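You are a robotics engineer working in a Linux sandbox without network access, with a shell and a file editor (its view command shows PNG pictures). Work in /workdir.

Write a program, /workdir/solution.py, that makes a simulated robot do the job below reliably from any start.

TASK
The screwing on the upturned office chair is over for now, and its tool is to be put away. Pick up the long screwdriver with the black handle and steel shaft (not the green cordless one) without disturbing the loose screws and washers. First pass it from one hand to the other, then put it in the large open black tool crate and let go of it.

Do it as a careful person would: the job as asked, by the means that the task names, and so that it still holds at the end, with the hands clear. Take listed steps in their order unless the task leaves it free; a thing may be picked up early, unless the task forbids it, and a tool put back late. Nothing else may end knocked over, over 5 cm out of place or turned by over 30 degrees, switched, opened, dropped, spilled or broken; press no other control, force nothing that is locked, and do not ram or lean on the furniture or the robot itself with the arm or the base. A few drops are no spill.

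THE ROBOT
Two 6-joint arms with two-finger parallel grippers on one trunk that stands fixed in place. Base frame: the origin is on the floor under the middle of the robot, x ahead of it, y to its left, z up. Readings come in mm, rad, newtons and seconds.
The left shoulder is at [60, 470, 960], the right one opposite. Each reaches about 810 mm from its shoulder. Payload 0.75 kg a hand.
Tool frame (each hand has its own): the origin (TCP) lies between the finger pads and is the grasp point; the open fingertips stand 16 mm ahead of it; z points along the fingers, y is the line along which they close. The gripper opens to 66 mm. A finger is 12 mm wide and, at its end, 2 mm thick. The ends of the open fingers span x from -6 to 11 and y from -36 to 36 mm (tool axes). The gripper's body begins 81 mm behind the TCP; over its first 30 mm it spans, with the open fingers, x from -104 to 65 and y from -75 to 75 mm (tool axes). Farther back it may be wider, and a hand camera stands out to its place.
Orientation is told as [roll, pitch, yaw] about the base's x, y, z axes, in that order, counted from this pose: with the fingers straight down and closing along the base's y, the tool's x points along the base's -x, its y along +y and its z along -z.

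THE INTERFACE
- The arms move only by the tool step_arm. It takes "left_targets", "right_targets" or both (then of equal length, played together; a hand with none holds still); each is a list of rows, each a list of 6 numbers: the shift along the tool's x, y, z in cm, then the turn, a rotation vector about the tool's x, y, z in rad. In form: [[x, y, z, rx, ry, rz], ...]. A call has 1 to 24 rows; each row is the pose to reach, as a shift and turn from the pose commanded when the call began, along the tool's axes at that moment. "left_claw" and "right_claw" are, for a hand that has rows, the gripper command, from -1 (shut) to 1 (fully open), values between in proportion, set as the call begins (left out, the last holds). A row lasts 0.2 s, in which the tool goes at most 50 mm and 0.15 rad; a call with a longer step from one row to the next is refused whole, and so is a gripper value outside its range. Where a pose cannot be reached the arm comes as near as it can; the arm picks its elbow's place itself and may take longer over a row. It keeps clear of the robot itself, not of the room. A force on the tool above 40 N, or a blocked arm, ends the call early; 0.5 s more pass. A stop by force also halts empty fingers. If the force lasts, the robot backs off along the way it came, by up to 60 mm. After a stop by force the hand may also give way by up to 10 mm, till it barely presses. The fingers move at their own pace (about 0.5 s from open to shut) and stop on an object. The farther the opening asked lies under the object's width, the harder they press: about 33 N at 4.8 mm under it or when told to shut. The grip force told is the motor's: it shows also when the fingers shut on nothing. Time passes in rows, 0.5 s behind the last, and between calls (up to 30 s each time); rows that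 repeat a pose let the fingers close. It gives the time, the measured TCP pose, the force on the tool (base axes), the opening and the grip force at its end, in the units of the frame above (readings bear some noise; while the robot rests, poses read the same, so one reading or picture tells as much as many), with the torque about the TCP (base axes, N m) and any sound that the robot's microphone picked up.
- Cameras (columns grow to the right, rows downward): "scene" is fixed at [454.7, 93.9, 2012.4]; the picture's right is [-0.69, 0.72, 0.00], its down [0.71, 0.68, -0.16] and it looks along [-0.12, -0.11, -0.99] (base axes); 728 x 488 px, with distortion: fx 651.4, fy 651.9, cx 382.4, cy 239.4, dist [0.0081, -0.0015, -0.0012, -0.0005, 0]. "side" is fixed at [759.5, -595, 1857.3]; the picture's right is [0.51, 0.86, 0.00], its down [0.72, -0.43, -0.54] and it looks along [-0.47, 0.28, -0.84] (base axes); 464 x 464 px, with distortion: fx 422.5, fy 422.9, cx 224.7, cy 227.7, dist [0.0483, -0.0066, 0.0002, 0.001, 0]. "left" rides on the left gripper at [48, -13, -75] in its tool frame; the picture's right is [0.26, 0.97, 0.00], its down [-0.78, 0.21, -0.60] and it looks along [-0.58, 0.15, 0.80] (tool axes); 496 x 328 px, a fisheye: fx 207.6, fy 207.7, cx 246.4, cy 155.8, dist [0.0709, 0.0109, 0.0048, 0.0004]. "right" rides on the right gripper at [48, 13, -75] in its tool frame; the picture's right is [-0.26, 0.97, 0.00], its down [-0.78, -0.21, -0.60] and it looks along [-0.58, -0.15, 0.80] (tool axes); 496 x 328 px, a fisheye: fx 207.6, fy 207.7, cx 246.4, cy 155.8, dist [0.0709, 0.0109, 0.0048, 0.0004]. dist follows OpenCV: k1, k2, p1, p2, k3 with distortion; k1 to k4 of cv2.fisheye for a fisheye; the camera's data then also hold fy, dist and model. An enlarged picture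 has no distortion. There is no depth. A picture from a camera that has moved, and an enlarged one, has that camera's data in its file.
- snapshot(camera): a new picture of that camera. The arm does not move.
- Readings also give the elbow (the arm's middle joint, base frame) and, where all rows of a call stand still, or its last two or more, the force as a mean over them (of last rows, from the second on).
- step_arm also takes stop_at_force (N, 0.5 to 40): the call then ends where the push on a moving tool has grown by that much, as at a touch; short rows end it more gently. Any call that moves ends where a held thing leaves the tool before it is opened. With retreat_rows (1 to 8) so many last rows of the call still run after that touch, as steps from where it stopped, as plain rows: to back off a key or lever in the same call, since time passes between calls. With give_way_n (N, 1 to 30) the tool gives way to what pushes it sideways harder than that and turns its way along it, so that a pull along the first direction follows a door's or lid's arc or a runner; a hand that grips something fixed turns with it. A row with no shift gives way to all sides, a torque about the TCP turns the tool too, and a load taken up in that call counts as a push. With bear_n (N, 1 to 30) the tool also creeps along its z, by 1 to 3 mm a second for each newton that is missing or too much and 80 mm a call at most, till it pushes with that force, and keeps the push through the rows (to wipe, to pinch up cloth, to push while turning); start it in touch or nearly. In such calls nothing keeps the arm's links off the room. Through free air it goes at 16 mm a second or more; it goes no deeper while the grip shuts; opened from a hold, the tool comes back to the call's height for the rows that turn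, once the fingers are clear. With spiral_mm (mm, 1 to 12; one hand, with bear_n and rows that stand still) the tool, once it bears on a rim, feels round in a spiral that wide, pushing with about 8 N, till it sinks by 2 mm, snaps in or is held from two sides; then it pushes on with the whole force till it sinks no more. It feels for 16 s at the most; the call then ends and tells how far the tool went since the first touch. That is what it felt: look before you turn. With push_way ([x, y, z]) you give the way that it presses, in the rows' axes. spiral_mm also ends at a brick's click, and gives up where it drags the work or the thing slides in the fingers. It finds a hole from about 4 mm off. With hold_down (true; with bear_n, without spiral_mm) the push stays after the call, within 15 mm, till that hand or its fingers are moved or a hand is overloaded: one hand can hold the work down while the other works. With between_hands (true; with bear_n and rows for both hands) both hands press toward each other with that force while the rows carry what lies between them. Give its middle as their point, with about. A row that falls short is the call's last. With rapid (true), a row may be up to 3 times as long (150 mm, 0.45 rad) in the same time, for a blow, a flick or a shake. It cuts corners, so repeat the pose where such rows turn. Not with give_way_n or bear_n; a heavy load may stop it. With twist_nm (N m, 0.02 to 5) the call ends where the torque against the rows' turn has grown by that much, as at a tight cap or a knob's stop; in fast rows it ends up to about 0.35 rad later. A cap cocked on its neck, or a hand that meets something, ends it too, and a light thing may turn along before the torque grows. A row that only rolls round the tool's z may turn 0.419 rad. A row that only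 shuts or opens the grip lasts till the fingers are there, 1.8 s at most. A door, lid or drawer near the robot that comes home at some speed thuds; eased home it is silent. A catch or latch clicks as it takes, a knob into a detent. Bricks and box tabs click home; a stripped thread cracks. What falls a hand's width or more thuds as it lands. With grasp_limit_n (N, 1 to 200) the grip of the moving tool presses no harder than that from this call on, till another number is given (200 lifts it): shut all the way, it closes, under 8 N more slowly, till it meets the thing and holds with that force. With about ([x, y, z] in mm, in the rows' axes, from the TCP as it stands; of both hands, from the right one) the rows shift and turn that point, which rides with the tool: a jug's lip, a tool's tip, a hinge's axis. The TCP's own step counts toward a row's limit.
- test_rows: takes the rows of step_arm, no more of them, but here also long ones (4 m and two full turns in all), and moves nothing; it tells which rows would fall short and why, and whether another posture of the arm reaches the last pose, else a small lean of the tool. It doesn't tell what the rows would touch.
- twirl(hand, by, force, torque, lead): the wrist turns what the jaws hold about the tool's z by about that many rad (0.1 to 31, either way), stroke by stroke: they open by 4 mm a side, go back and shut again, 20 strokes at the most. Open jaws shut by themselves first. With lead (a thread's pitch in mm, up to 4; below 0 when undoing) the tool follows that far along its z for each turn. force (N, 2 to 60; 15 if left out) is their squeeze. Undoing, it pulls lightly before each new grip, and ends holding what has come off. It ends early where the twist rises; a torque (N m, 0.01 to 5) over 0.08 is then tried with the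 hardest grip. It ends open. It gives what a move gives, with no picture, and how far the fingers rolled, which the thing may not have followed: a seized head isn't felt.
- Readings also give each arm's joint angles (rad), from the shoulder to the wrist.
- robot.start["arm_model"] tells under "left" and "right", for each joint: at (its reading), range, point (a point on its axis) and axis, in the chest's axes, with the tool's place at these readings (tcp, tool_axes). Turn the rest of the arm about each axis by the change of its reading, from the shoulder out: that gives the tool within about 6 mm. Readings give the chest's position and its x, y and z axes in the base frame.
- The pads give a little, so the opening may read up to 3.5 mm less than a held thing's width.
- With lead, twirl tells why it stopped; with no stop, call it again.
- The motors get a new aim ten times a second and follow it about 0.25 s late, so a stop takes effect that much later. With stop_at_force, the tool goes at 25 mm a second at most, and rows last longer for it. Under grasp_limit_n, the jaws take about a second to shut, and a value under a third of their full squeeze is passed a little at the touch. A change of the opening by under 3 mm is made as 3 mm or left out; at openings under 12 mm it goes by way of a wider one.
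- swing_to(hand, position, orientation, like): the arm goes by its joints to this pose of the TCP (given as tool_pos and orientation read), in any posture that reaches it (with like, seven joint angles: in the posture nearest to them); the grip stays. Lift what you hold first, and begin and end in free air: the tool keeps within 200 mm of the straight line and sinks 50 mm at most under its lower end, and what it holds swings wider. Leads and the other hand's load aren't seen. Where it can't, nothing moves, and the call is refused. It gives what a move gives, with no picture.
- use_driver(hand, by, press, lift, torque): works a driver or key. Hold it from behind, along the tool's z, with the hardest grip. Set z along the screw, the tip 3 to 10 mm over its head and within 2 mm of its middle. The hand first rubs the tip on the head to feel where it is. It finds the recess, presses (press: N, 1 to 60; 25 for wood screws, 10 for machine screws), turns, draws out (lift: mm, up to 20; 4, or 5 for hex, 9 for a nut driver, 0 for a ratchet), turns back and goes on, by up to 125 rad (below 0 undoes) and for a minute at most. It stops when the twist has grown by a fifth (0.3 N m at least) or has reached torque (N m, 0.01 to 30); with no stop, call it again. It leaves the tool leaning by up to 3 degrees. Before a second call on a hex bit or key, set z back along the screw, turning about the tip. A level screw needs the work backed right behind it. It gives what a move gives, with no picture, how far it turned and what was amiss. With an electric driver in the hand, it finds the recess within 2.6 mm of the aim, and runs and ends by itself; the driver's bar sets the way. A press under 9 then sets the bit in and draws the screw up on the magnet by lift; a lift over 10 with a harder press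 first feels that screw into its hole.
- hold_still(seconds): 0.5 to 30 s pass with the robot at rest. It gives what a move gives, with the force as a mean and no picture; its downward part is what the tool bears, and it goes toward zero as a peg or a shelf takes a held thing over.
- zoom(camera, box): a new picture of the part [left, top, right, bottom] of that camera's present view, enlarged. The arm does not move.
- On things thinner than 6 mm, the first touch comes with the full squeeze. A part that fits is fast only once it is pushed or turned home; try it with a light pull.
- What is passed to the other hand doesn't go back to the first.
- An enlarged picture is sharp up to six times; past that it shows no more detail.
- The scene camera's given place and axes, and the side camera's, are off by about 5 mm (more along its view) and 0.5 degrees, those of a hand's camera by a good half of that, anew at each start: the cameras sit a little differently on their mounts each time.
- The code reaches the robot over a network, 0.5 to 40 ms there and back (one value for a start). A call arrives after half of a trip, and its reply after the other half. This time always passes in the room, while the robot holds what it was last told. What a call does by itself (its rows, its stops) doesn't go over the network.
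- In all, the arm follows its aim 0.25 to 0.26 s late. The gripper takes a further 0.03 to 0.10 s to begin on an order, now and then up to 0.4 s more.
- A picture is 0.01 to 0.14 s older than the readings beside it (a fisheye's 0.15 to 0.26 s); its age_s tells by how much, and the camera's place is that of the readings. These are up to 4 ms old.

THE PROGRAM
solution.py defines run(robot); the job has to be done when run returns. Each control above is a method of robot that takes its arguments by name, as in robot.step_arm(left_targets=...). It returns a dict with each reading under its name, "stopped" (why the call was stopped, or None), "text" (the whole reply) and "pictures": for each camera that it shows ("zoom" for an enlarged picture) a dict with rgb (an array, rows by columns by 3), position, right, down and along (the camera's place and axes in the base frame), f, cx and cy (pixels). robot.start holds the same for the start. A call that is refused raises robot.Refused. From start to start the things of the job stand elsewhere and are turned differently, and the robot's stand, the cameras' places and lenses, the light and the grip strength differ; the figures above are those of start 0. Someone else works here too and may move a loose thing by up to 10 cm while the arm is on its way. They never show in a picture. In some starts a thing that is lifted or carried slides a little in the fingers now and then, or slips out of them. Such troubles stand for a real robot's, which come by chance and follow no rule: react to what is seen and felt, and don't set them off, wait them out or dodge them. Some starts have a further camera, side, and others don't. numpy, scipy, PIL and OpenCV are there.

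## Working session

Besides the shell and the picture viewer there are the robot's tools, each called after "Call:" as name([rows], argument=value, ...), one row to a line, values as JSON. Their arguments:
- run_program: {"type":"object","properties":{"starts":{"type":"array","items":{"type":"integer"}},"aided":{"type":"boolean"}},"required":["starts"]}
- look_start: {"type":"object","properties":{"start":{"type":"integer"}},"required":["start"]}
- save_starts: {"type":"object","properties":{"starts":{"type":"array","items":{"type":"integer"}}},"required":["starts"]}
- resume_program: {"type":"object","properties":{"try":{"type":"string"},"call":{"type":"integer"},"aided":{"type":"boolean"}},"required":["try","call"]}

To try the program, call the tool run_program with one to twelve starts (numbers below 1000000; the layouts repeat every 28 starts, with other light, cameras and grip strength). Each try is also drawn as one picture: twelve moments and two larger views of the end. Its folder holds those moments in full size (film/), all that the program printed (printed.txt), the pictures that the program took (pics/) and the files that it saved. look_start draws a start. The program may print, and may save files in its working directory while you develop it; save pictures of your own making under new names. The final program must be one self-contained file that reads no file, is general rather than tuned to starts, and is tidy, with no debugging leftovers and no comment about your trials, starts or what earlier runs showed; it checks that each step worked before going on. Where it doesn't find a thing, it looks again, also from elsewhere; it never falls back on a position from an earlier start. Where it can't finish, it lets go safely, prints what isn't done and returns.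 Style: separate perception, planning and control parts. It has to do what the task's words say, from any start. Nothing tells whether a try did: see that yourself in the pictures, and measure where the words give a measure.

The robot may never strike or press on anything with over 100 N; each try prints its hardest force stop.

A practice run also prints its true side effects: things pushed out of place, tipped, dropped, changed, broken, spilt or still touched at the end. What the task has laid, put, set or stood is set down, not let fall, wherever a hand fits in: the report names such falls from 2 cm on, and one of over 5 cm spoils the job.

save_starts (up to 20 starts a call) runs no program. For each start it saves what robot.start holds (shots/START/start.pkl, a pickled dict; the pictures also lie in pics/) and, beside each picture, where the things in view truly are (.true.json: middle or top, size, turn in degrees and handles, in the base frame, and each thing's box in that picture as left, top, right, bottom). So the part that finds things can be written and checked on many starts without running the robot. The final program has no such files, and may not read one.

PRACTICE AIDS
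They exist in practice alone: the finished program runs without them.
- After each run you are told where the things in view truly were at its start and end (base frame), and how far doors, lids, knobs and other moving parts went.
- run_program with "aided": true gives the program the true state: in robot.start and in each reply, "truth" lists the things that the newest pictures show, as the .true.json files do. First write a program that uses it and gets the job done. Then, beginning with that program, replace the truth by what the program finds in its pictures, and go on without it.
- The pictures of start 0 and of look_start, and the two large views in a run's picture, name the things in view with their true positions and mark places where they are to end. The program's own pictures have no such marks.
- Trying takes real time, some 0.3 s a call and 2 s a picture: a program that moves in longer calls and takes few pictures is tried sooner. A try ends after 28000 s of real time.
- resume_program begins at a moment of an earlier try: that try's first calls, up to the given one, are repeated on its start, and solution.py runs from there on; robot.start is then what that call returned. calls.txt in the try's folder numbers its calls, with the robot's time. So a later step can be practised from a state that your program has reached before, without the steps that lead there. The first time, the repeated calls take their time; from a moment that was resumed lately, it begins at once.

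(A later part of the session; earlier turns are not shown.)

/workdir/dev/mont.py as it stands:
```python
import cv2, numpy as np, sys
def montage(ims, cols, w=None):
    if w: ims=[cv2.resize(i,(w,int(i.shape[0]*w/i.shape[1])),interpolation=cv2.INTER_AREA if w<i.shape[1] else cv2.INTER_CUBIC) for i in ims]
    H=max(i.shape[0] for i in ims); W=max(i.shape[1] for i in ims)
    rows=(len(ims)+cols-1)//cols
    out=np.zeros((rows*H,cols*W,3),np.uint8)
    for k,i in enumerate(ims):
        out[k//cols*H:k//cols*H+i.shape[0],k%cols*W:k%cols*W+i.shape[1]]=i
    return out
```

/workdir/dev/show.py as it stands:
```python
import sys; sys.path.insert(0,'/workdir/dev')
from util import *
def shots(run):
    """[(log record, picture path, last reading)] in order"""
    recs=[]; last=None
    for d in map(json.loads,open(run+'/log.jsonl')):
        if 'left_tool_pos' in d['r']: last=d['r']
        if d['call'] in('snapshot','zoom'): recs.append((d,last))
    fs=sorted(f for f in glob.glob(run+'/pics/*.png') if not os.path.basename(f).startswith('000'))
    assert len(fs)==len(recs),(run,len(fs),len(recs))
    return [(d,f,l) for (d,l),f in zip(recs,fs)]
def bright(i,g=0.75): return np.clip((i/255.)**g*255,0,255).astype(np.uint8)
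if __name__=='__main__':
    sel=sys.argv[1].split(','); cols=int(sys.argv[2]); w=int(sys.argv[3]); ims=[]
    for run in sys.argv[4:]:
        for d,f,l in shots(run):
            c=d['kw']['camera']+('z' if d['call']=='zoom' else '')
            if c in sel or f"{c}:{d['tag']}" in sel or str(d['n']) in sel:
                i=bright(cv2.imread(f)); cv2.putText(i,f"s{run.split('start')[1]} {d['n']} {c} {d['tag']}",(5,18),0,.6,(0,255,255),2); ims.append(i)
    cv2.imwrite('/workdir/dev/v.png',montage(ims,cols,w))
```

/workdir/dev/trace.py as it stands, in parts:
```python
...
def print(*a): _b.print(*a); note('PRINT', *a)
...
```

```bash
cd /workdir && cat src/g_control.py; cat dev/trace.py
```

```text
# ---------------------------------------------------------------------------------------------
# Control
# ---------------------------------------------------------------------------------------------

class Setback(Exception):
    """A step did not work; it may be tried again."""


class Rig:
    """The robot, its latest readings and its cameras."""

    def __init__(self, robot):
        self.robot, self.readings = robot, robot.start
        self.fixed = [name for name in ("scene", "side") if name in robot.start["pictures"]]

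    def step(self, **arguments):
        try:
            self.readings = self.robot.step_arm(**arguments)
        except self.robot.Refused as refusal:
            raise Setback(f"a move was refused: {refusal}") from None
        return self.readings["stopped"]

    def view(self, camera):
        return View(self.robot.snapshot(camera=camera)["pictures"][camera])

    def close_up(self, camera, view, driver):
        """An enlarged picture of where the camera's view shows the screwdriver."""
        middle = driver.at(Driver.LENGTH / 2)
        pixel, half = view.project(middle), 160 * view.focal[0] / norm(middle - view.eye)
        pixel = np.clip(pixel, half, view.size - half)
        box = [int(edge) for edge in (*(pixel - half), *(pixel + half))]
        return View(self.robot.zoom(camera=camera, box=box)["pictures"]["zoom"])


class Hand:
    """One hand. held is the screwdriver in its frame, while it has it."""

    def __init__(self, rig, name, side):
        self.rig, self.name, self.held = rig, name, None
        self.arm = Arm(side, rig.readings["chest position"])

    def reading(self, name):
        return self.rig.readings[f"{self.name}_{name}"]

    @property
    def pose(self):
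        return tool_pose(self.reading("tool_pos"), *self.reading("orientation"))

    @property
    def width(self):
        return self.reading("width")

    def rows(self, rows, **options):
        stopped = self.rig.step(**{f"{self.name}_targets": np.asarray(rows, float).tolist()}, **options)
        self.check_hold()
        return stopped

    def check_hold(self):
        if self.held is not None and self.width < 2:
            self.held = None
            raise Setback(f"the screwdriver slipped out of the {self.name} hand")

    def go(self, goal, pace=30.0, **options):
        """Ease along a straight line, by at most pace mm a row. Tells why it was stopped, if it was."""
        for _ in range(4):
            shift, rotation = offset(self.pose, goal)
            needed = int(np.ceil(1.5 * max(norm(shift) / pace, norm(rotation) / 0.09))) + 1
            count = min(needed, 23)
            time = np.minimum(np.arange(1, count + 2) / count, 1)[:, None]
            stopped = self.rows(count / needed * time ** 2 * (3 - 2 * time) * np.r_[shift / 10, rotation], **options)
            if stopped or count == needed:
                return stopped

    def move(self, goal, pace=30.0, within=np.inf):
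        """Go through free air. The joints stick, so what is missing is asked for again."""
        for _ in range(6):
            stopped = self.go(goal, pace)
            if stopped:
                raise Setback(f"the {self.name} arm was stopped: {stopped}")
            if norm(offset(self.pose, goal)[0]) < within:
                return

    def travel(self, goal, room, within=np.inf):
        *via, goal = plan_route(self.arm, self.pose, goal, hand_balls(self.width, self.held), room)
        for pose in via:
            self.move(pose, within=20)
        self.move(goal, within=within)

    def grip(self, opening):
        self.rows(np.zeros((4, 6)), **{f"{self.name}_claw": float(2 * opening / OPEN - 1)})

    def let_go(self, opening=OPEN):
        self.held = None
        self.grip(opening)

    def view(self):
        view = self.rig.view(self.name)
        hide_fingers(view, self.pose, self.width)
        return view

    def look(self, guess, doubt):
        """The screwdriver as this hand's camera shows it, up to about doubt mm from the guess, and the score."""
        return fit_driver(self.view(), guess, self.pose[:3, :3], [doubt] * 3, [1 + doubt / 3] * 3)

    def look_at_held(self):
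        """Measure anew how the screwdriver sits in the fingers."""
        pose = self.pose
        square = Grasp.of(self.held)
        guess = self.held.moved(pose)
        driver, score = fit_driver(self.view(), guess, pose[:3, :3], [10, 1, 5], [0, 7, 1])
        if score > FAINT:
            self.held = driver.seen_from(pose)

    def take(self, driver):
        """Shut the fingers on the screwdriver. Tells whether they have its handle."""
        self.grip(0)
        if not 16 < self.width < 40:
            return False
        seen = driver.seen_from(self.pose)
        self.held = Driver(seen.butt * [1, 0, 1], unit(seen.axis * [1, 0, 1]))
        return True


class Job:
    """The steps of the task. Each begins from wherever the hands are."""

    def __init__(self, robot):
        self.rig = Rig(robot)
        self.right, self.left = self.hands = Hand(self.rig, "right", -1), Hand(self.rig, "left", 1)
        self.room = None
        self.receiver = None
        self.tops = ("seat",)
        self.mistaken = []

    @property
    def holder(self):
        return next((hand for hand in self.hands if hand.held is not None), None)

    def rest(self, hand):
        if apart(hand.pose, hand.arm.rest):
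            hand.travel(hand.arm.rest, self.room)

    # Looking round

    def clear_the_view(self):
        """Draw both hands back from the table's things, then take them aside."""
        for hand in self.hands:
            pose, rest = hand.pose, hand.arm.rest
            if pose[0, 3] > rest[0, 3] + 20:
                hand.move(shifted(pose, [rest[0, 3] - pose[0, 3], 0, 0]))
            hand.move(rest, within=20)

    def survey(self):
        """Find the chair and the crate, if need be with the hands' cameras too."""
        self.clear_the_view()
        views, found = [self.rig.view(camera) for camera in self.rig.fixed], []
        for kind, enough in ((Chair, 0.3), (Crate, 0.4)):
            thing, score = find_furniture(views, kind)
            for hand in self.hands:
                if score < enough:
                    for pose in look_outs(hand.arm)[:2]:
                        hand.move(pose)
                        views.append(hand.view())
                    hand.move(hand.arm.rest)
                    thing, score = find_furniture(views, kind)
            if score < enough:
                raise Setback(f"the {kind.__name__.lower()} was not found")
            found.append(thing)
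        self.room = Room(*found)

    def follow_crate(self):
        """Look for the crate again. Tells whether it has been moved."""
        crate, score = find_furniture([self.rig.view(camera) for camera in self.rig.fixed], Crate)
        if score < 0.35:
            return False
        shift, rotation = offset(self.room.crate.pose, crate.pose)
        self.room = replace(self.room, crate=crate)
        return norm(shift) > 20 or abs(np.sin(norm(rotation))) > 0.1

    def new(self, findings):
        """The findings that have not proved wrong before, the best first."""
        return sorted((finding for finding in findings if all(finding[0].gap(wrong) > 40 for wrong in self.mistaken)),
                      key=lambda finding: -finding[1])

    def locate_driver(self):
        """Where the screwdriver lies: by the fixed cameras, else by the hands'."""
        for hand in self.hands:
            self.rest(hand)
        findings = []
        for camera in self.rig.fixed:
            view = self.rig.view(camera)
            hide_chair(view, self.room.chair)
            for guess, _ in self.new(find_driver(view, self.room, self.tops, 4))[:1 + len(self.tops)]:
                close = self.rig.close_up(camera, view, guess)
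                hide_chair(close, self.room.chair)
                findings = self.new(findings + [fit_lying(close, guess, 4)])
                if findings and findings[0][1] > CLEAR:
                    return findings[0][0]
        for hand in self.hands:
            for pose in look_outs(hand.arm):
                hand.travel(pose, self.room)
                findings = self.new(findings + find_driver(hand.view(), self.room, self.tops, 10))
                if findings and findings[0][1] > CLEAR:
                    return findings[0][0]
            self.rest(hand)
        self.tops = ALL_TOPS
        if not findings or findings[0][1] < FAINT:
            raise Setback("the screwdriver was not found")
        return findings[0][0]

    # Picking up

    def pick_up(self):
        lying = self.room.settle(self.locate_driver())
        hand = self.receiver or min(self.hands, key=lambda hand: plan_pick(hand.arm, lying, self.room)[1])
        self.rest(self.left if hand is self.right else self.right)
        grasp, driver = self.hover_over(hand, lying)
        try:
            driver = self.close_in(hand, grasp, driver)
            if not hand.take(driver):
                hand.grip(grasp.opening)
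                raise Setback("the fingers missed the handle")
            self.tops, self.mistaken = ALL_TOPS, []
        finally:
            hand.move(shifted(grasp.pose(driver), own=[0, 0, -HOVER]), 10, within=25)

    def hover_over(self, hand, lying):
        """Bring the hand over the screwdriver, wherever that lies by then. Gives the grasp and what the hand sees."""
        hand.grip(OPEN)
        for _ in range(4):
            grasp, cost = plan_pick(hand.arm, lying, self.room)
            if cost > 60:
                self.mistaken.append(lying)
                raise Setback(f"the {hand.name} hand cannot get at the screwdriver")
            hand.travel(shifted(grasp.pose(lying), own=[0, 0, -HOVER]), self.room)
            view = hand.view()
            driver, score = fit_lying(view, lying, 10)
            if score < CLEAR:
                driver, score = max([(driver, score)] + find_driver(view, self.room, self.tops, 10, lying),
                                    key=lambda finding: finding[1])
            if score < LIKELY:
                self.mistaken.append(lying)
                break
            if self.room.settle(driver).gap(lying) < 30:
                return grasp, driver
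            lying = self.room.settle(driver)
        raise Setback("the screwdriver was not where it had been seen")

    def close_in(self, hand, grasp, driver):
        """Bring the open fingers round the handle, looking on the way. Gives the screwdriver as last seen."""
        hand.grip(grasp.opening)
        for back, pace in ((48, 12), (30, 8), (14, 5)):
            for _ in range(3):
                hand.move(shifted(grasp.pose(driver), own=[0, 0, -back]), pace)
                driver, score = hand.look(driver, 5)
                if score < FAINT:
                    raise Setback("the screwdriver went out of sight")
                miss = offset(hand.pose, grasp.pose(driver))[0]
                if abs(miss[0]) < 3 + back / 6 and abs(miss[1]) < 1.5 + back / 8:
                    break
        for _ in range(3):
            if hand.go(grasp.pose(driver), 4) or offset(hand.pose, grasp.pose(driver))[0][2] < 2.5:
                break
        driver, _ = hand.look(driver, 3)
        if offset(hand.pose, grasp.pose(driver))[0][2] + grasp.depth > 17:
            raise Setback("the fingers did not get round the handle")
        return driver

    # Passing

    def pass_over(self):
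        giver = self.holder
        taker = self.left if giver is self.right else self.right
        self.rest(taker)
        taker.grip(OPEN)
        giver.look_at_held()
        offer, _ = plan_pass(giver.arm, giver.held)
        giver.travel(offer, self.room, within=10)
        giver.look_at_held()
        _, grasp = plan_pass(giver.arm, giver.held)
        try:
            driver = self.reach_for(taker, giver, grasp)
            if not taker.take(driver):
                raise Setback("the second hand missed the handle")
        except Setback:
            taker.let_go()
            taker.move(shifted(taker.pose, own=[0, 0, -HOVER]), 12)
            raise
        giver.let_go()
        try:
            taker.check_hold()
            self.receiver = taker
        finally:
            giver.move(shifted(giver.pose, own=[0, 0, -HOVER]), 12)
            self.rest(giver)

    def reach_for(self, taker, giver, grasp):
        """Bring the open fingers round the offered handle, by their own camera."""
        driver, doubt = giver.held.moved(giver.pose), 15
        for own, pace, within in (([45, 0, -100], 30, 25), ([25, 0, -62], 15, 12), ([0, 0, -34], 10, 6), ([0, 0, 0], 8, 4)):
            for _ in range(4):
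                taker.move(shifted(grasp.pose(driver), own=own), pace, within)
                giver.check_hold()
                seen, score = taker.look(driver, doubt)
                if score < FAINT:
                    doubt = 15
                    continue
                driver, doubt = seen, 5
                if norm(offset(taker.pose, shifted(grasp.pose(driver), own=own))[0] * [0.5, 1, 1]) < within + 1:
                    break
            else:
                raise Setback("the second hand could not be brought to the handle")
        return driver

    # Laying down

    def lay_down(self):
        hand = self.holder
        hand.look_at_held()
        self.follow_crate()
        for _ in range(3):
            pose, _ = plan_laying(hand.arm, hand.held, self.room)
            hand.travel(shifted(pose, (TRAVEL_HEIGHT - pose[2, 3]) * UP), self.room, within=10)
            if not self.follow_crate():
                break
        hand.look_at_held()
        crate, score = fit_wire(hand.view(), self.room.crate, [18, 18, 10], [3, 3, 4])
        if score < 0.2:
            crate = self.room.crate
        pose, _ = plan_laying(hand.arm, hand.held, replace(self.room, crate=crate))
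        try:
            hand.move(shifted(pose, 120 * UP), 15, within=8)
            hand.move(shifted(pose, 35 * UP), 15)
            self.set_down(hand, pose)
            laid = hand.held.moved(hand.pose)
            hand.let_go(46)
        finally:
            hand.move(shifted(pose, 130 * UP), 12, within=25)
        hand.grip(OPEN)
        driver, score = fit_lying(hand.view(), laid, 10)
        self.rest(hand)
        if score < LIKELY or crate.beyond_edge(driver.at([0, Driver.LENGTH])).max() > 0:
            driver = self.locate_driver()
            self.follow_crate()
            if self.room.crate.beyond_edge(driver.at([0, Driver.LENGTH])).max() > 5:
                raise Setback("the screwdriver does not lie in the crate")

    @staticmethod
    def set_down(hand, pose):
        """Lower the screwdriver till it touches, at about this pose. Friction in the joints can feel like a touch."""
        for _ in range(5):
            hand.go(shifted(pose, -20 * UP), 4, stop_at_force=4)
            if hand.pose[2, 3] - pose[2, 3] < 8:
                return
        if hand.pose[2, 3] - pose[2, 3] > 18:
            raise Setback("the screwdriver was stopped above the crate's floor")

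    # The whole

    def carry_on(self):
        if self.room is None:
            self.survey()
        if self.holder is None:
            self.pick_up()
        if self.receiver is None:
            self.pass_over()
        self.lay_down()

    def give_up(self):
        """Put down what a hand still holds, and take the hands away."""
        hand = self.holder
        if hand is not None:
            try:
                self.lay_down()
            except Setback:
                if hand.held is not None:
                    hand.go(shifted(hand.pose, (TABLE - hand.pose[2, 3]) * UP), 4, stop_at_force=8)
                    hand.let_go(46)
        if self.room is not None:
            for hand in self.hands:
                self.rest(hand)


def run(robot):
    job = Job(robot)
    for _ in range(10):
        try:
            job.carry_on()
        except Setback as setback:
            print(f"Setback: {setback}.")
        else:
            print("Done: the screwdriver was passed to the other hand and lies in the crate.")
            return
    print("Not done: the screwdriver was not " + ("" if job.receiver else "passed to the other hand and ")
          + "seen to lie in the crate.")
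    try:
        job.give_up()
    except Setback as setback:
        print(f"Setback: {setback}.")


# ---- development only ----
import json, time as _time, builtins as _b
np.set_printoptions(suppress=True, linewidth=200, precision=1)
_trace = open('trace.txt', 'w'); _log = open('log.jsonl', 'w'); _S = dict(n=0, r=None, truth=None, pic=0, t0=_time.process_time())
def note(*a): _b.print('%3d' % _S['n'], *a, file=_trace, flush=True)
def print(*a): _b.print(*a); note('PRINT', *a)
class _Robot:
    def __init__(s, robot):
        s.r = robot; s.start = robot.start; s.Refused = robot.Refused; s.write('start', {}, robot.start)
    def write(s, name, kw, r):
        d = {k: v for k, v in r.items() if k not in ('pictures', 'arm_model', 'text')}
        if 'left_tool_pos' in r: _S['r'] = r
        t = next((t for t in r.get('truth', []) if t['name'] == 'black screwdriver'), None)
        if t:
            c = np.array(t['centre']); u = unit(c - np.array(t['handles'][0])); _S['truth'] = Driver(c - 111 * u, u)
        _log.write(json.dumps(dict(n=_S['n'], call=name, tag='', kw=kw, r=d), default=lambda o: np.asarray(o).tolist()) + '\n'); _log.flush()
        if r.get('heard'): note('HEARD', r['heard'])
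    def __getattr__(s, name):
        def call(**kw):
            _S['n'] += 1; r = getattr(s.r, name)(**kw); s.write(name, kw, r); return r
        return call
def _wrap(owner, name, after):
    old = getattr(owner, name) if not isinstance(owner, dict) else owner[name]
    def new(*a, **k):
        r = old(*a, **k); after(r, *a, **k); return r
    if isinstance(owner, dict): owner[name] = new
    else: setattr(owner, name, new)
def _d(d): return '%s az %.0f el %.0f' % (np.round(d.at(59)), np.degrees(np.arctan2(d.axis[1], d.axis[0])), np.degrees(np.arcsin(d.axis[2])))
def _g(g): return 's%.0f f%d roll %.0f pitch %.0f depth %.1f open %.0f' % (g.station, g.facing, g.roll / DEG, g.pitch / DEG, g.depth, g.opening)
def _draw(view, pixels, text):
    im = np.clip((view.rgb[:, :, ::-1] / 255.) ** .75 * 255, 0, 255).astype(np.uint8).copy()
    for p in pixels: cv2.circle(im, tuple(np.clip(np.round(p), -999, 9999).astype(int).tolist()), 1, (0, 255, 0), -1)
    cv2.putText(im, text, (5, 18), 0, .6, (0, 255, 255), 2); _S['pic'] += 1
    cv2.imwrite('fit_%03d_%02d.jpg' % (_S['n'], _S['pic']), im)
def _fit(r, view, guess, *a, **k):
    d, sc = r
    if k: return
    extra = ''
    if view.fisheye:
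        h = min(('left', 'right'), key=lambda h: norm(np.array(_S['r'][h + '_tool_pos']) - view.eye))
        l = d.seen_from(tool_pose(_S['r'][h + '_tool_pos'], *_S['r'][h + '_orientation'])); g = Grasp.of(l)
        extra = '%s s%.0f y%.1f z%.1f yaw %.0f pitch %.0f' % (h, g.station, *l.at(g.station)[1:], np.degrees(l.axis[1]), g.pitch / DEG)
    note('   fit %.2f' % sc, _d(d), extra, '| moved %.0f' % d.gap(guess), '| true ' + _d(_S['truth']) if _S['truth'] else '')
    _draw(view, view.project(Outline.trace(view.eye, d.butt[None], d.axis[None])[0][0]), '%d %.2f' % (_S['n'], sc))
def _wire(r, view, thing, *a, **k):
    if k: return
    note('   wire %.2f' % r[1], *offset(thing.pose, r[0].pose)[:1], offset(thing.pose, r[0].pose)[1] / DEG)
    _draw(view, view.project(to_base(r[0].pose, thing.WIRE[:, :3])), '%d %.2f' % (_S['n'], r[1]))
_G = globals()
_wrap(_G, 'fit_driver', _fit); _wrap(_G, 'fit_wire', _wire)
_wrap(_G, 'find_driver', lambda r, *a, **k: note('   found', ' | '.join('%.2f %s' % (s, _d(d)) for d, s in sorted(r, key=lambda f: -f[1])[:3])))
_wrap(_G, 'find_furniture', lambda r, v, kind: note('   %s %.2f' % (kind.__name__, r[1]), *([] if r[0] is None else [r[0].pose[:2, 3], '%.0f' % np.degrees(np.arctan2(*r[0].pose[1::-1, 0]))])))
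_wrap(_G, 'plan_pick', lambda r, arm, d, *a, **k: note('   plan_pick', arm.side, _d(d), _g(r[0]), 'cost %.0f' % r[1]))
_wrap(_G, 'plan_laying', lambda r, *a, **k: note('   plan_laying', r[0][:3, 3], 'cost %.0f' % r[1]))
_wrap(Hand, 'go', lambda r, h, goal, *a, **k: note(h.name, 'to', np.round(goal[:3, 3]), 'err', h.pose[:3, 3] - goal[:3, 3], '%.0fdeg' % (norm(offset(h.pose, goal)[1]) / DEG), 'F', np.round(h.reading('wrist_force')), 'w', h.width, (r or '')[:60]))
_wrap(Hand, 'grip', lambda r, h, w: note(h.name, 'grip', round(w), '->', h.width, h.reading('grasp_force'), 'F', np.round(h.reading('wrist_force'))))
for _name in ('survey', 'pick_up', 'pass_over', 'lay_down'):
    _wrap(Job, _name, lambda r, j, _name=_name: note('==== done', _name, 'time', _S['r']['time_s']))
_run = run
def run(robot): _run(_Robot(robot))
```

```bash
cd /workdir && cat dev/t12.py && cat dev/fits.py && cat dev/t1.py | head -60 && ls runs
```

```text
from t1 import *
data=[]
for run in sorted(glob.glob('runs/00[67]_start*')):
    seq=[]
    for d,f,l in shots(run):
        if d['kw']['camera']=='left' and d['call']=='snapshot' and l['left_width']>60 and l['right_width']<40 and l['left_tool_pos'][1]<200:
            v=View(load_pic(f)); T=hand_pose(l,'left'); C.hide_fingers(v,T,l['left_width']); seq.append((v,T,true_driver(d['r'])))
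    v,T,g=seq[0]; ref,sc=C.fit_driver(v,g,T[:3,:3],[15]*3,[6]*3); data.append((run,ref,seq))
for a in sys.argv[1:]:
    D=8; exec(a); print(a); E=[]
    for run,ref,seq in data:
        out=''
        for v,T,g in seq[1:]:
            e,sc=C.fit_driver(v,ref,T[:3,:3],[D]*3,[1+D/3]*3,seeds=2000,climbers=80); x=rel(e,T)-rel(ref,T); out+='%3.0f'%x[2]; E.append(x)
        print(out,end=' |')
    print('\n rms',np.sqrt((np.array(E)**2).mean(0)),flush=True)
import sys,glob,cv2; sys.path.insert(0,'/workdir/dev')
from mont import montage
run,a,b=sys.argv[1],int(sys.argv[2]),int(sys.argv[3])
fs=[f for f in sorted(glob.glob(run+'/**/fit_*.jpg',recursive=True)) if a<=int(f.split('fit_')[1][:3])<=b]
cv2.imwrite('/workdir/dev/v.png',montage([cv2.imread(f) for f in fs],int(sys.argv[4]) if len(sys.argv)>4 else 4,int(sys.argv[5]) if len(sys.argv)>5 else 490))
import sys,time; sys.path.insert(0,'/workdir/dev')
from show import *
import core as C
from core import Driver, View, DEG
np.set_printoptions(suppress=True,linewidth=200,precision=1)
def true_driver(r):
    t=next((t for t in r['truth'] if t['name']=='black screwdriver'),None)
    if t is None: return None
    c=np.array(t['centre']); u=C.unit(c-np.array(t['handles'][0])); return Driver(c-111*u,u)
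def hand_pose(l,h): return C.tool_pose(l[h+'_tool_pos'],*l[h+'_orientation'])
def draw(v,d,im=None,k=1,col=(0,255,0)):
    if im is None:
        im=bright(v.rgb[:,:,::-1].copy()); im[v.usable==0]=im[v.usable==0]*[0.7,0.7,1]
        im=cv2.resize(im,None,fx=k,fy=k,interpolation=cv2.INTER_CUBIC)
    if d is None: return im
    P,N=C.Outline.trace(v.eye,d.butt[None],d.axis[None],getattr(C.fit_driver,"girth",1)); s=C.Outline.in_sight(v.eye,d)
    for p in v.project(P[0][s]): cv2.circle(im,tuple(np.clip(np.round((p+.5)*k-.5),-999,9999).astype(int)),1,col,-1)
    return im
def rel(d,T):
    l=d.seen_from(T); s=-l.butt[0]/l.axis[0]; return np.r_[s,l.at(s)[1:],np.degrees(l.axis[1:])]
if __name__=='__main__':
  sel=sys.argv[1].split(','); ims=[]
  for run in sys.argv[2:]:
    for d,f,l in shots(run):
        h=d['kw']['camera']
        if f"{h}:{d['tag']}" not in sel: continue
        v=View(load_pic(f)); g=true_driver(d['r']); T=hand_pose(l,h); t=time.time()
        if hasattr(C,'hide_fingers'): C.hide_fingers(v,T,l[h+'_width'])
        e,sc=C.fit_driver(v,g,T[:3,:3],[10,10,10],[0,5*DEG,5*DEG])
        print(run[-7:],d['tag'],'%.2f'%sc,'fit',rel(e,T),'read',rel(g,T),'%.1fs'%(time.time()-t))
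        im=draw(v,e); cv2.putText(im,f"s{run.split('start')[1]} {d['tag']} {sc:.2f}",(5,18),0,.6,(0,255,255),2); ims.append(im)
  cv2.imwrite('dev/v.png',montage(ims,4))
003_start0
004_start0
005_start12
005_start2
005_start7
005_start9
006_start1
006_start2
006_start3
006_start4
006_start5
006_start6
006_start7
006_start9
007_start0
007_start14
007_start21
007_start9
```

```bash
cd /workdir && cat runs/007_start21/trace.txt | cut -c1-190; tail -30 runs/007_start21/calls.txt | cut -c1-150
```

```text
  1 right to [ 270. -440. 1010.] err [-0.5 -0.9  1.2] 1deg F [-0. -2.  5.] w 66.0 
  2 left to [ 270.   60. 1034.] err [ 2.1 -0.4 -8.6] 1deg F [ 11. -20.   6.] w 66.0 
  3 left to [ 270.  440. 1010.] err [ 0.  -0.3  2.1] 2deg F [10. -2.  2.] w 66.0 
  5    Chair 0.79 [ 818.1 -204.7] -1
  5    Crate 1.04 [360.   57.1] 87
  5 ==== done survey time 11.0
  6    found 0.61 [ 634. -265.  840.] az -64 el -2 | 0.38 [ 528. -317.  838.] az 91 el -1 | 0.37 [ 532. -229.  841.] az 95 el -3
  7    fit 0.44 [ 633. -262.  841.] az -64 el -1  | moved 3 | true [ 614. -277.  840.] az -57 el -2
  8    fit 0.34 [ 528. -325.  842.] az 91 el -3  | moved 10 | true [ 614. -277.  840.] az -57 el -2
  9    found 0.49 [ 622. -282.  839.] az -65 el -1 | 0.49 [ 620. -294.  831.] az -65 el -1 | 0.44 [ 613. -263.  842.] az -66 el -2
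 10    fit 0.48 [ 612. -282.  842.] az -61 el -1  | moved 14 | true [ 614. -277.  840.] az -57 el -2
 11    fit 0.49 [ 610. -295.  832.] az -61 el -1  | moved 15 | true [ 614. -277.  840.] az -57 el -2
 12 right to [ 300. -330. 1000.] err [ 0.1 -0.9  0.1] 0deg F [0. 0. 6.] w 66.0 
 13    found 0.53 [ 584. -286.  838.] az -57 el -7 | 0.48 [ 841. -217.  839.] az -1 el 2 | 0.44 [ 585. -293.  827.] az -53 el -3
 14 right to [ 300. -130. 1000.] err [-1.5 -1.6 -4.9] 1deg F [ -3. -12.  -4.] w 66.0 
 15    found 0.48 [ 926. -297.  832.] az -16 el 0 | 0.46 [ 900. -291.  839.] az -18 el 1 | 0.43 [ 845. -278.  846.] az 168 el -3
 16 right to [ 300. -130. 1000.] err [-0.5  1.6 -0.6] 0deg F [ -8. -11.  -6.] w 66.0 
 17    found 0.74 [ 580. -274.  830.] az -57 el -7 | 0.47 [ 898. -283.  829.] az -17 el -1 | 0.45 [ 878. -278.  836.] az -18 el 1
 17    plan_pick -1 [ 580. -274.  840.] az -57 el -2 s33 f1 roll 0 pitch 0 depth 2.1 open 65 cost 0
 17    plan_pick 1 [ 580. -274.  840.] az -57 el -2 s24 f1 roll 0 pitch -30 depth 5.5 open 64 cost 121
 18 right grip 66 -> 66.0 0.0 F [ -7. -10.  -2.]
 18    plan_pick -1 [ 580. -274.  840.] az -57 el -2 s33 f1 roll 0 pitch 0 depth 2.1 open 65 cost 0
 19 right to [ 567. -255.  923.] err [-0.3  2.8 -2.3] 1deg F [-24.  -9.  -5.] w 66.0 
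 20    fit 0.78 [ 612. -275.  839.] az -58 el -6 right s11 y26.4 z76.0 yaw -2 pitch -4 | moved 34 | true [ 614. -277.  840.] az -57 el -2
 20    plan_pick -1 [ 612. -275.  840.] az -58 el -2 s33 f1 roll -8 pitch 0 depth 6.9 open 65 cost 1
 21 right to [ 589. -262.  927.] err [ -1.2  -0.4 -20.4] 2deg F [22.  9. -0.] w 66.0 
 22    fit 0.73 [ 613. -277.  839.] az -59 el -6 right s31 y7.4 z65.5 yaw -0 pitch -3 | moved 11 | true [ 614. -277.  840.] az -57 el -2
 23 right grip 65 -> 66.0 0.0 F [19.  8.  0.]
 24 right to [ 596. -263.  896.] err [1.2 0.9 6.7] 1deg F [20.  7.  2.] w 66.0 
 25    fit 0.73 [ 613. -277.  840.] az -59 el -6 right s32 y-2.9 z60.1 yaw -0 pitch -1 | moved 1 | true [ 614. -277.  840.] az -57 el -2
 26 right to [ 597. -260.  879.] err [ 0.9 -0.7 16. ] 1deg F [-9. -2.  2.] w 66.0 
 27    fit 0.72 [ 613. -277.  840.] az -59 el -6 right s32 y-4.0 z52.5 yaw -0 pitch 0 | moved 1 | true [ 614. -277.  840.] az -57 el -2
 28 right to [ 598. -258.  863.] err [ 0.8 -1.9 -0.8] 0deg F [-7. -2.  4.] w 66.0 
 29    fit 0.64 [ 614. -280.  841.] az -59 el -6 right s33 y-0.3 z19.0 yaw -0 pitch -0 | moved 3 | true [ 614. -277.  840.] az -57 el -2
 30 right to [ 600. -259.  851.] err [-1.2  1.  -1.2] 0deg F [-10.  -3.   4.] w 66.0 
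 31    fit 0.61 [ 614. -280.  840.] az -59 el -6 right s31 y0.6 z6.2 yaw -0 pitch 0 | moved 1 | true [ 614. -277.  840.] az -57 el -2
 32 right grip 0 -> 34.2 27.5 F [-22.  -7.   1.]
 33 right to [ 595. -272.  929.] err [ -1.9   0.6 -25.5] 3deg F [ 7.  2. -8.] w 34.2 
 34 right to [ 595. -272.  929.] err [-0.1  0.5  2.6] 0deg F [21.  6. -1.] w 34.2 
 34 ==== done pick_up time 63.5
 35 left grip 66 -> 66.0 0.0 F [ 2.  0. -0.]
 36    fit 0.75 [ 610. -296.  923.] az -58 el -6 right s30 y-0.9 z6.0 yaw 1 pitch 0 | moved 2 | true [ 610. -293.  923.] az -57 el -2
 38 right to [316.  -6. 957.] err [ 1.1 -0.7 -0.9] 0deg F [-2. -2.  5.] w 32.1 
 39    fit 0.66 [344.  -4. 953.] az 1 el 0 right s32 y-2.3 z2.2 yaw 1 pitch -1 | moved 5 | true [329.   7. 950.] az 5 el 3
 40 left to [324.  93. 989.] err [-0.4  3.1 -1.4] 1deg F [-9.  8.  1.] w 66.0 
 41    fit 0.51 [326.  12. 957.] az 5 el 0 left s58 y-1.9 z89.3 yaw 1 pitch 3 | moved 33 | true [328.   7. 949.] az 5 el 2
 42 left to [323.  74. 980.] err [-1.5 -0.4  1.5] 1deg F [-7.  9.  3.] w 66.0 
 43    fit 0.54 [327.  11. 956.] az 4 el -0 left s58 y3.1 z67.7 yaw 0 pitch -1 | moved 5 | true [328.   7. 949.] az 6 el 3
 44 left to [352.  49. 969.] err [-1.7 -1.5  0.1] 0deg F [-12.   8.   1.] w 66.0 
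 45    fit 0.51 [327.  14. 956.] az 5 el -0 left s84 y1.1 z33.6 yaw 0 pitch 1 | moved 5 | true [328.   7. 948.] az 6 el 2
 46 left to [354.  20. 958.] err [ 2.5  1.7 -1. ] 0deg F [-8. 11.  2.] w 66.0 
 47    fit 0.55 [327.  13. 955.] az 6 el 1 left s88 y-0.4 z6.2 yaw -1 pitch 1 | moved 3 | true [328.   7. 948.] az 6 el 2
 48 left grip 0 -> 23.1 26.6 F [-6.  7.  3.]
 49 right grip 66 -> 65.7 0.0 F [ 0. -1.  3.]
 50 right to [316. -81. 982.] err [-0.2  3.4 -9.8] 1deg F [ 9. 10. -6.] w 65.7 
 51 right to [ 270. -440. 1010.] err [-1.2 -2.5 -0.2] 1deg F [ 4.  0. -5.] w 65.7 
 51 ==== done pass_over time 97.3
 52    fit 0.52 [327.  11. 954.] az 5 el 1 left s90 y-1.2 z6.2 yaw -1 pitch 1 | moved 4 | true [328.   6. 949.] az 5 el 3
 54    Crate 0.83 [360.   56.7] 87
 54    plan_laying [358.9  36.2 772.9] cost 3
 56 left to [359.  36. 930.] err [-1.5 -2.   0.4] 0deg F [-14.  18.  -1.] w 22.5 
 58    Crate 0.87 [360.3  57.1] 87
 59    fit 0.59 [356.   4. 928.] az 86 el -3 left s89 y-0.6 z4.1 yaw -1 pitch -1 | moved 4 | true [355.   1. 924.] az 86 el -4
 60    wire 0.29 [15.2  4.7 -3.2] [ 1.6 -0.7  0.9]
 60    plan_laying [353.3  51.9 767.3] cost 3
 61 left to [353.  52. 887.] err [-0.3 -0.9 -4.5] 1deg F [  6. -11.   2.] w 22.5 
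 62 left to [353.  52. 802.] err [ 3.5 -1.1  8.8] 1deg F [ 3. -4.  4.] w 22.5 
 63 left to [353.  52. 747.] err [ 0.7  2.6 42. ] 1deg F [-6.  6.  0.] w 22.5 stopped in row 11 (left hand): the force on the tool changed
 64 left to [353.  52. 747.] err [ 1.   2.3 42. ] 1deg F [ 5. -8.  0.] w 22.5 stopped in row 3 (left hand): the force on the tool changed 
 65 left to [353.  52. 747.] err [ 1.5  1.6 42. ] 1deg F [-0.  0. -0.] w 22.5 stopped in row 4 (left hand): the force on the tool changed 
 66 left to [353.  52. 747.] err [ 1.1  2.2 41.8] 0deg F [-7.  9.  0.] w 22.5 stopped in row 2 (left hand): the force on the tool changed 
 67 left to [353.  52. 747.] err [ 1.2  2.1 41.9] 0deg F [-5.  6. -1.] w 22.5 stopped in row 4 (left hand): the force on the tool changed 
 68 left to [353.  52. 897.] err [ -1.    3.2 -17.2] 2deg F [ 1.  1. -3.] w 22.5 
 68 PRINT Setback: the screwdriver was stopped above the crate's floor.
 69    fit 0.61 [350.  27. 873.] az 87 el 1 left s87 y0.6 z6.6 yaw -1 pitch 0 | moved 4 | true [350.  22. 872.] az 86 el 1
 71    Crate 0.85 [360.4  58.5] 87
 71    plan_laying [359.1  35.  773.3] cost 3
 72 left to [352.  55. 930.] err [-1.1  0.3 -0.5] 0deg F [-1.  2. -3.] w 22.5 
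 73 left to [359.  35. 930.] err [ 0.5  0.8 20.8] 2deg F [-12.  17.  -0.] w 22.5 
 74 left to [359.  35. 930.] err [ 0.1 -2.   1.6] 1deg F [-13.  18.   0.] w 22.5 
 76    Crate 0.87 [360.   56.6] 87
 77    fit 0.57 [357.   6. 924.] az 86 el 1 left s86 y0.5 z7.2 yaw -1 pitch 4 | moved 7 | true [357.   0. 924.] az 86 el 0
 78    wire 0.29 [22.2  6.6 -4.2] [ 0.5 -0.   1.3]
 78    plan_laying [353.1  54.7 769.8] cost 3
 79 left to [353.  55. 890.] err [ -2.2  -0.6 -16.1] 2deg F [ 12. -18.   0.] w 22.5 
 80 left to [353.  55. 890.] err [-0.4  0.1  0.1] 0deg F [ 13. -18.  -0.] w 22.5 
 81 left to [353.  55. 805.] err [ 4.5 -4.7 19.6] 2deg F [ 2. -4.  5.] w 22.5 
 82 left to [353.  55. 750.] err [ 2.2 -2.  67.1] 1deg F [-8.  9.  0.] w 22.5 stopped in row 6 (left hand): the force on the tool changed 
 83 left to [353.  55. 750.] err [ 2.  -1.5 68.4] 1deg F [-4.  6.  0.] w 22.5 stopped in row 3 (left hand): the force on the tool changed 
 84 left to [353.  55. 750.] err [ 2.1 -1.6 68.4] 1deg F [-1.  1. -1.] w 22.5 stopped in row 3 (left hand): the force on the tool changed 
 85 left to [353.  55. 750.] err [ 2.2 -1.6 68.5] 1deg F [ 0.  1. -0.] w 22.5 stopped in row 2 (left hand): the force on the tool changed 
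 86 left to [353.  55. 750.] err [ 2.2 -1.7 68.5] 1deg F [-1.  1. -0.] w 22.5 stopped in row 2 (left hand): the force on the tool changed 
 87 left to [353.  55. 900.] err [ -0.9   2.7 -17.4] 2deg F [-1.  1. -3.] w 22.5 
 87 PRINT Setback: the screwdriver was stopped above the crate's floor.
 88    fit 0.61 [351.  30. 876.] az 88 el -1 left s86 y0.4 z6.8 yaw -0 pitch 3 | moved 1 | true [351.  24. 875.] az 87 el -1
 90    Crate 0.84 [361.5  58.9] 87
 90    plan_laying [360.2  34.5 773.5] cost 3
 91 left to [352.  57. 930.] err [-0.6 -0.3  0.6] 0deg F [-0.  0. -3.] w 22.5 
 92 left to [360.  34. 930.] err [ 2.1  0.8 20.7] 2deg F [-11.  18.   1.] w 22.5 
 93 left to [360.  34. 930.] err [0.2 0.4 0.3] 0deg F [-12.  18.   0.] w 22.5 
 95    Crate 0.87 [361.   58.9] 87
 96    fit 0.59 [358.   6. 925.] az 86 el -2 left s88 y0.4 z6.5 yaw -1 pitch 4 | moved 2 | true [358.   1. 924.] az 86 el -3
 97    wire 0.31 [15.4  7.4 -3.6] [ 0.2 -0.6  0.6]
 97    plan_laying [353.2  52.8 769.3] cost 3
 98 left to [353.  53. 889.] err [ -3.2  -2.1 -12.7] 1deg F [  9. -12.  -0.] w 22.5 
 99 left to [353.  53. 889.] err [-0.8 -0.7 -5.4] 1deg F [  9. -13.  -1.] w 22.5 
100 left to [353.  53. 804.] err [ 4.1 -4.4 21.4] 2deg F [ 1. -1.  5.] w 22.5 
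101 left to [353.  53. 749.] err [ 1.2 -0.4 27.8] 1deg F [-6.  8.  0.] w 22.5 stopped in row 20 (left hand): the force on the tool changed
102 left grip 46 -> 46.5 0.1 F [ 6. -8. -0.]
103 left to [353.  53. 899.] err [ -1.4   2.1 -14.4] 2deg F [-1.  1. -9.] w 46.5 
104 left grip 66 -> 66.0 0.1 F [ 4. -6.  2.]
105    fit 0.84 [351.  25. 771.] az 88 el -3 left s82 y-3.2 z115.3 yaw 1 pitch 1 | moved 5 | true [354.  18. 771.] az 86 el -3
106 left to [352.  55. 930.] err [-0.1  0.9 -0.4] 0deg F [-1.  1. -8.] w 66.0 
108 left to [ 270.  440. 1010.] err [-0.5 -0.7  0.8] 0deg F [10. -4.  2.] w 66.0 
108 ==== done lay_down time 194.1
108 PRINT Done: the screwdriver was passed to the other hand and lies in the crate.
79 142.3 s step_arm
80 143.7 s step_arm
81 146.4 s step_arm
82 148.2 s step_arm
83 149.2 s step_arm
84 150.3 s step_arm
85 151.2 s step_arm
86 152.1 s step_arm
87 155.3 s step_arm
88 155.3 s snapshot
89 156.0 s snapshot
90 156.1 s snapshot
91 160.2 s step_arm
92 161.5 s step_arm
93 162.9 s step_arm
94 162.9 s snapshot
95 163.0 s snapshot
96 165.4 s snapshot
97 165.9 s snapshot
98 168.4 s step_arm
99 169.8 s step_arm
100 172.3 s step_arm
101 176.8 s step_arm
102 178.8 s step_arm
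103 182.9 s step_arm
104 184.9 s step_arm
105 184.9 s snapshot
106 187.0 s step_arm
107 192.4 s step_arm
108 194.1 s step_arm
```

```bash
cd /workdir && cat > solution.py <<'EOF'
import numpy as np
def run(robot):
    def show(tag, r):
        t = next((t for t in r.get('truth', []) if t['name'] == 'black screwdriver'), None)
        print(tag, r['time_s'], r['left_tool_pos'], r['left_orientation'], r['left_wrist_force'], r['left_width'], r['stopped'], t and t['centre'])
    show('start', robot.start)
    for k in range(4):
        r = robot.step_arm(left_targets=[[0]*6]*8, bear_n=2, push_way=[0, 0, 1])
        show('bear', r)
        if k in (0, 3): print(r['text'][:700])
        r = robot.snapshot(camera='left'); 
        t = next((t for t in r.get('truth', []) if t['name'] == 'black screwdriver'), None); print(t and (t['centre'], t['handles']))
    r = robot.step_arm(left_targets=[[0]*6]*4, left_claw=0.3)
    show('open', r)
    r = robot.snapshot(camera='left')
    t = next((t for t in r.get('truth', []) if t['name'] == 'black screwdriver'), None); print(t and (t['centre'], t['handles']))
    r = robot.step_arm(left_targets=[[0,0,-k,0,0,0] for k in range(1,13)])
    show('up', r)
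EOF
```

```text
(no output)
```

Call:
resume_program(try="007_start21", call=62, aided=true)

```text
start 21: the program ran to its end; ended at 131 s after 11 calls; force stops 0; side effects: none; picture: runs/008_start21/film.png
truly, at the start (base frame, mm): black screwdriver middle [643.0, -320.0, 838.0], turned -147.0 degrees; open tool crate middle [360.0, 58.0, 800.0], turned 87.0 degrees; castor middle [597.0, -4.0, 1269.0], turned -90.0 degrees; wheels of the front left castor middle [597.0, -6.0, 1282.0], turned to -0.0 degrees (shut 0.0, open 360.0); cross-head screw middle [708.0, -10.0, 815.0], turned -90.0 degrees; long cross-head screw middle [656.0, -158.0, 829.0], turned -37.0 degrees; right bench drawer middle [385.0, -71.0, 623.0], slid to 0.0 (shut 0.0, open 330.0); cross-head screw middle [654.0, -181.0, 829.0], turned -62.0 degrees; cross-head screw middle [665.0, -187.0, 829.0], turned -78.0 degrees
truly, at the end (base frame, mm): black screwdriver middle [360.0, 68.0, 767.0], turned -180.0 degrees; open tool crate middle [360.0, 58.0, 800.0], turned 87.0 degrees; right bench drawer middle [385.0, -71.0, 623.0], slid to 0.0 (shut 0.0, open 330.0); scrap of clear wrapping film middle [566.0, -375.0, 830.0], its own corners [[546.0, -338.0, 825.0], [536.0, -407.0, 825.0], [585.0, -409.0, 825.0], [594.0, -351.0, 825.0]], 87% lying open; cross-head screw middle [708.0, -10.0, 815.0], turned -90.0 degrees; long cross-head screw middle [656.0, -158.0, 829.0], turned -37.0 degrees; cross-head screw middle [654.0, -181.0, 829.0], turned -62.0 degrees; castor middle [546.0, -365.0, 1268.0], turned -90.0 degrees; wheels of the front right castor middle [546.0, -367.0, 1282.0], turned to -0.0 degrees (shut 0.0, open 360.0); cross-head screw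 middle [665.0, -187.0, 829.0], turned -78.0 degrees; washer middle [669.0, -199.0, 826.0], turned -90.0 degrees; cross-head screw middle [524.0, 424.0, 758.0], turned 174.0 degrees; cross-head screw middle [759.0, -87.0, 829.0], turned 62.0 degrees; cross-head screw middle [754.0, -108.0, 829.0], turned 18.0 degrees; cross-head screw middle [551.0, 427.0, 758.0], turned -54.0 degrees; cross-head screw middle [513.0, 450.0, 758.0], turned -82.0 degrees
truly, parts that move: wheels of the front left castor turns from 0 (shut) to 360 (open) degrees: -0 at the start, -0 to -0 on the way, -0 at the end; right bench drawer slides from 0 (shut) to 330 (open) mm: 0 at the start, 0 to 0 on the way, 0 at the end; wheels of the front right castor turns from 0 (shut) to 360 (open) degrees: -0 at the start, -0 to -0 on the way, -0 at the end; tilt tension knob turns from 0 (shut) to 1080 (open) degrees: 360 at the start, 360 to 360 on the way, 360 at the end; tilt housing turns from 0 (shut) to 14 (open) degrees: -0 at the start, -0 to -0 on the way, -0 at the end
start 117.0 [357.1, 51.0, 811.0] [-0.012, 0.024, 1.537] [2.1, -3.3, 5.1] 22.5 None [358.0, 69.0, 802.0]
bear 119.1 [357.1, 50.8, 798.8] [-0.012, 0.022, 1.537] [3.2, -3.2, 4.9] 22.5 None [358.0, 68.0, 790.0]
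time_s: 119.1
left_tool_pos: [357.1, 50.8, 798.8]
left_orientation: [-0.012, 0.022, 1.537]
left_wrist_force: [3.2, -3.2, 4.9]
left_mean force: [2.68, -3.4, 4.75]
left_moment: [0.38, 0.34, 0.07]
left_width: 22.5
left_grasp_force: 27.0
left_joint angles: [0.953, 0.737, 0.0, 1.335, 0.005, 1.044, 2.487]
left_elbow: [202.1, 270.1, 1141.9]
right_tool_pos: [268.9, -442.7, 1011.3]
right_orientation: [0.021, -0.003, 0.005]
right_wrist_force: [3.6, 0.1, -1.5]
right_mean force: [3.88, -0.02, -0.63]
right_moment: [0.06, -0.02, 0.04]
right_width: 65.7
right_grasp_force: 0.0
right_joint angles: [0.11, -0.485, 0.0, 2.197, 0.021, 1.426, 0.101]
right_elbow: [-26.9, -480.0, 1253.1]
left joints allow a turn ab
([358.0, 68.0, 790.0], [[354.0, 5.0, 792.0]])
bear 121.3 [356.8, 51.3, 785.1] [-0.009, 0.019, 1.538] [1.0, -0.7, 3.8] 22.5 None [357.0, 69.0, 776.0]
([357.0, 69.0, 776.0], [[353.0, 5.0, 778.0]])
bear 123.5 [357.6, 50.5, 776.7] [-0.014, 0.025, 1.537] [0.4, 1.6, 9.3] 22.5 None [358.0, 68.0, 768.0]
([358.0, 68.0, 768.0], [[354.0, 4.0, 770.0]])
bear 125.7 [357.6, 50.4, 776.7] [-0.014, 0.025, 1.537] [-0.1, -0.2, 7.6] 22.5 None [358.0, 68.0, 768.0]
time_s: 125.7
left_tool_pos: [357.6, 50.4, 776.7]
left_orientation: [-0.014, 0.025, 1.537]
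left_wrist_force: [-0.1, -0.2, 7.6]
left_mean force: [0.06, 0.37, 7.6]
left_moment: [0.12, 0.19, -0.02]
left_width: 22.5
left_grasp_force: 27.1
left_joint angles: [0.953, 0.777, 0.0, 1.34, 0.005, 0.997, 2.487]
left_elbow: [206.1, 264.0, 1132.0]
right_tool_pos: [268.8, -442.7, 1011.5]
right_orientation: [0.021, -0.003, 0.005]
right_wrist_force: [4.1, -0.2, -0.3]
right_mean force: [3.75, 0.07, -0.59]
right_moment: [0.04, 0.02, 0.03]
right_width: 65.7
right_grasp_force: 0.1
right_joint angles: [0.11, -0.487, 0.0, 2.197, 0.021, 1.426, 0.101]
right_elbow: [-26.9, -480.0, 1253.1]
left joints allow a turn abo
([358.0, 68.0, 768.0], [[354.0, 4.0, 770.0]])
open 128.1 [357.5, 50.3, 776.8] [-0.016, 0.023, 1.537] [-3.0, 4.9, -0.2] 42.6 None [360.0, 68.0, 769.0]
([360.0, 68.0, 769.0], [[356.0, 4.0, 772.0]])
up 131.1 [351.7, 57.2, 872.3] [0.016, -0.01, 1.537] [-2.8, 0.8, -9.0] 42.6 None [360.0, 68.0, 767.0]
```

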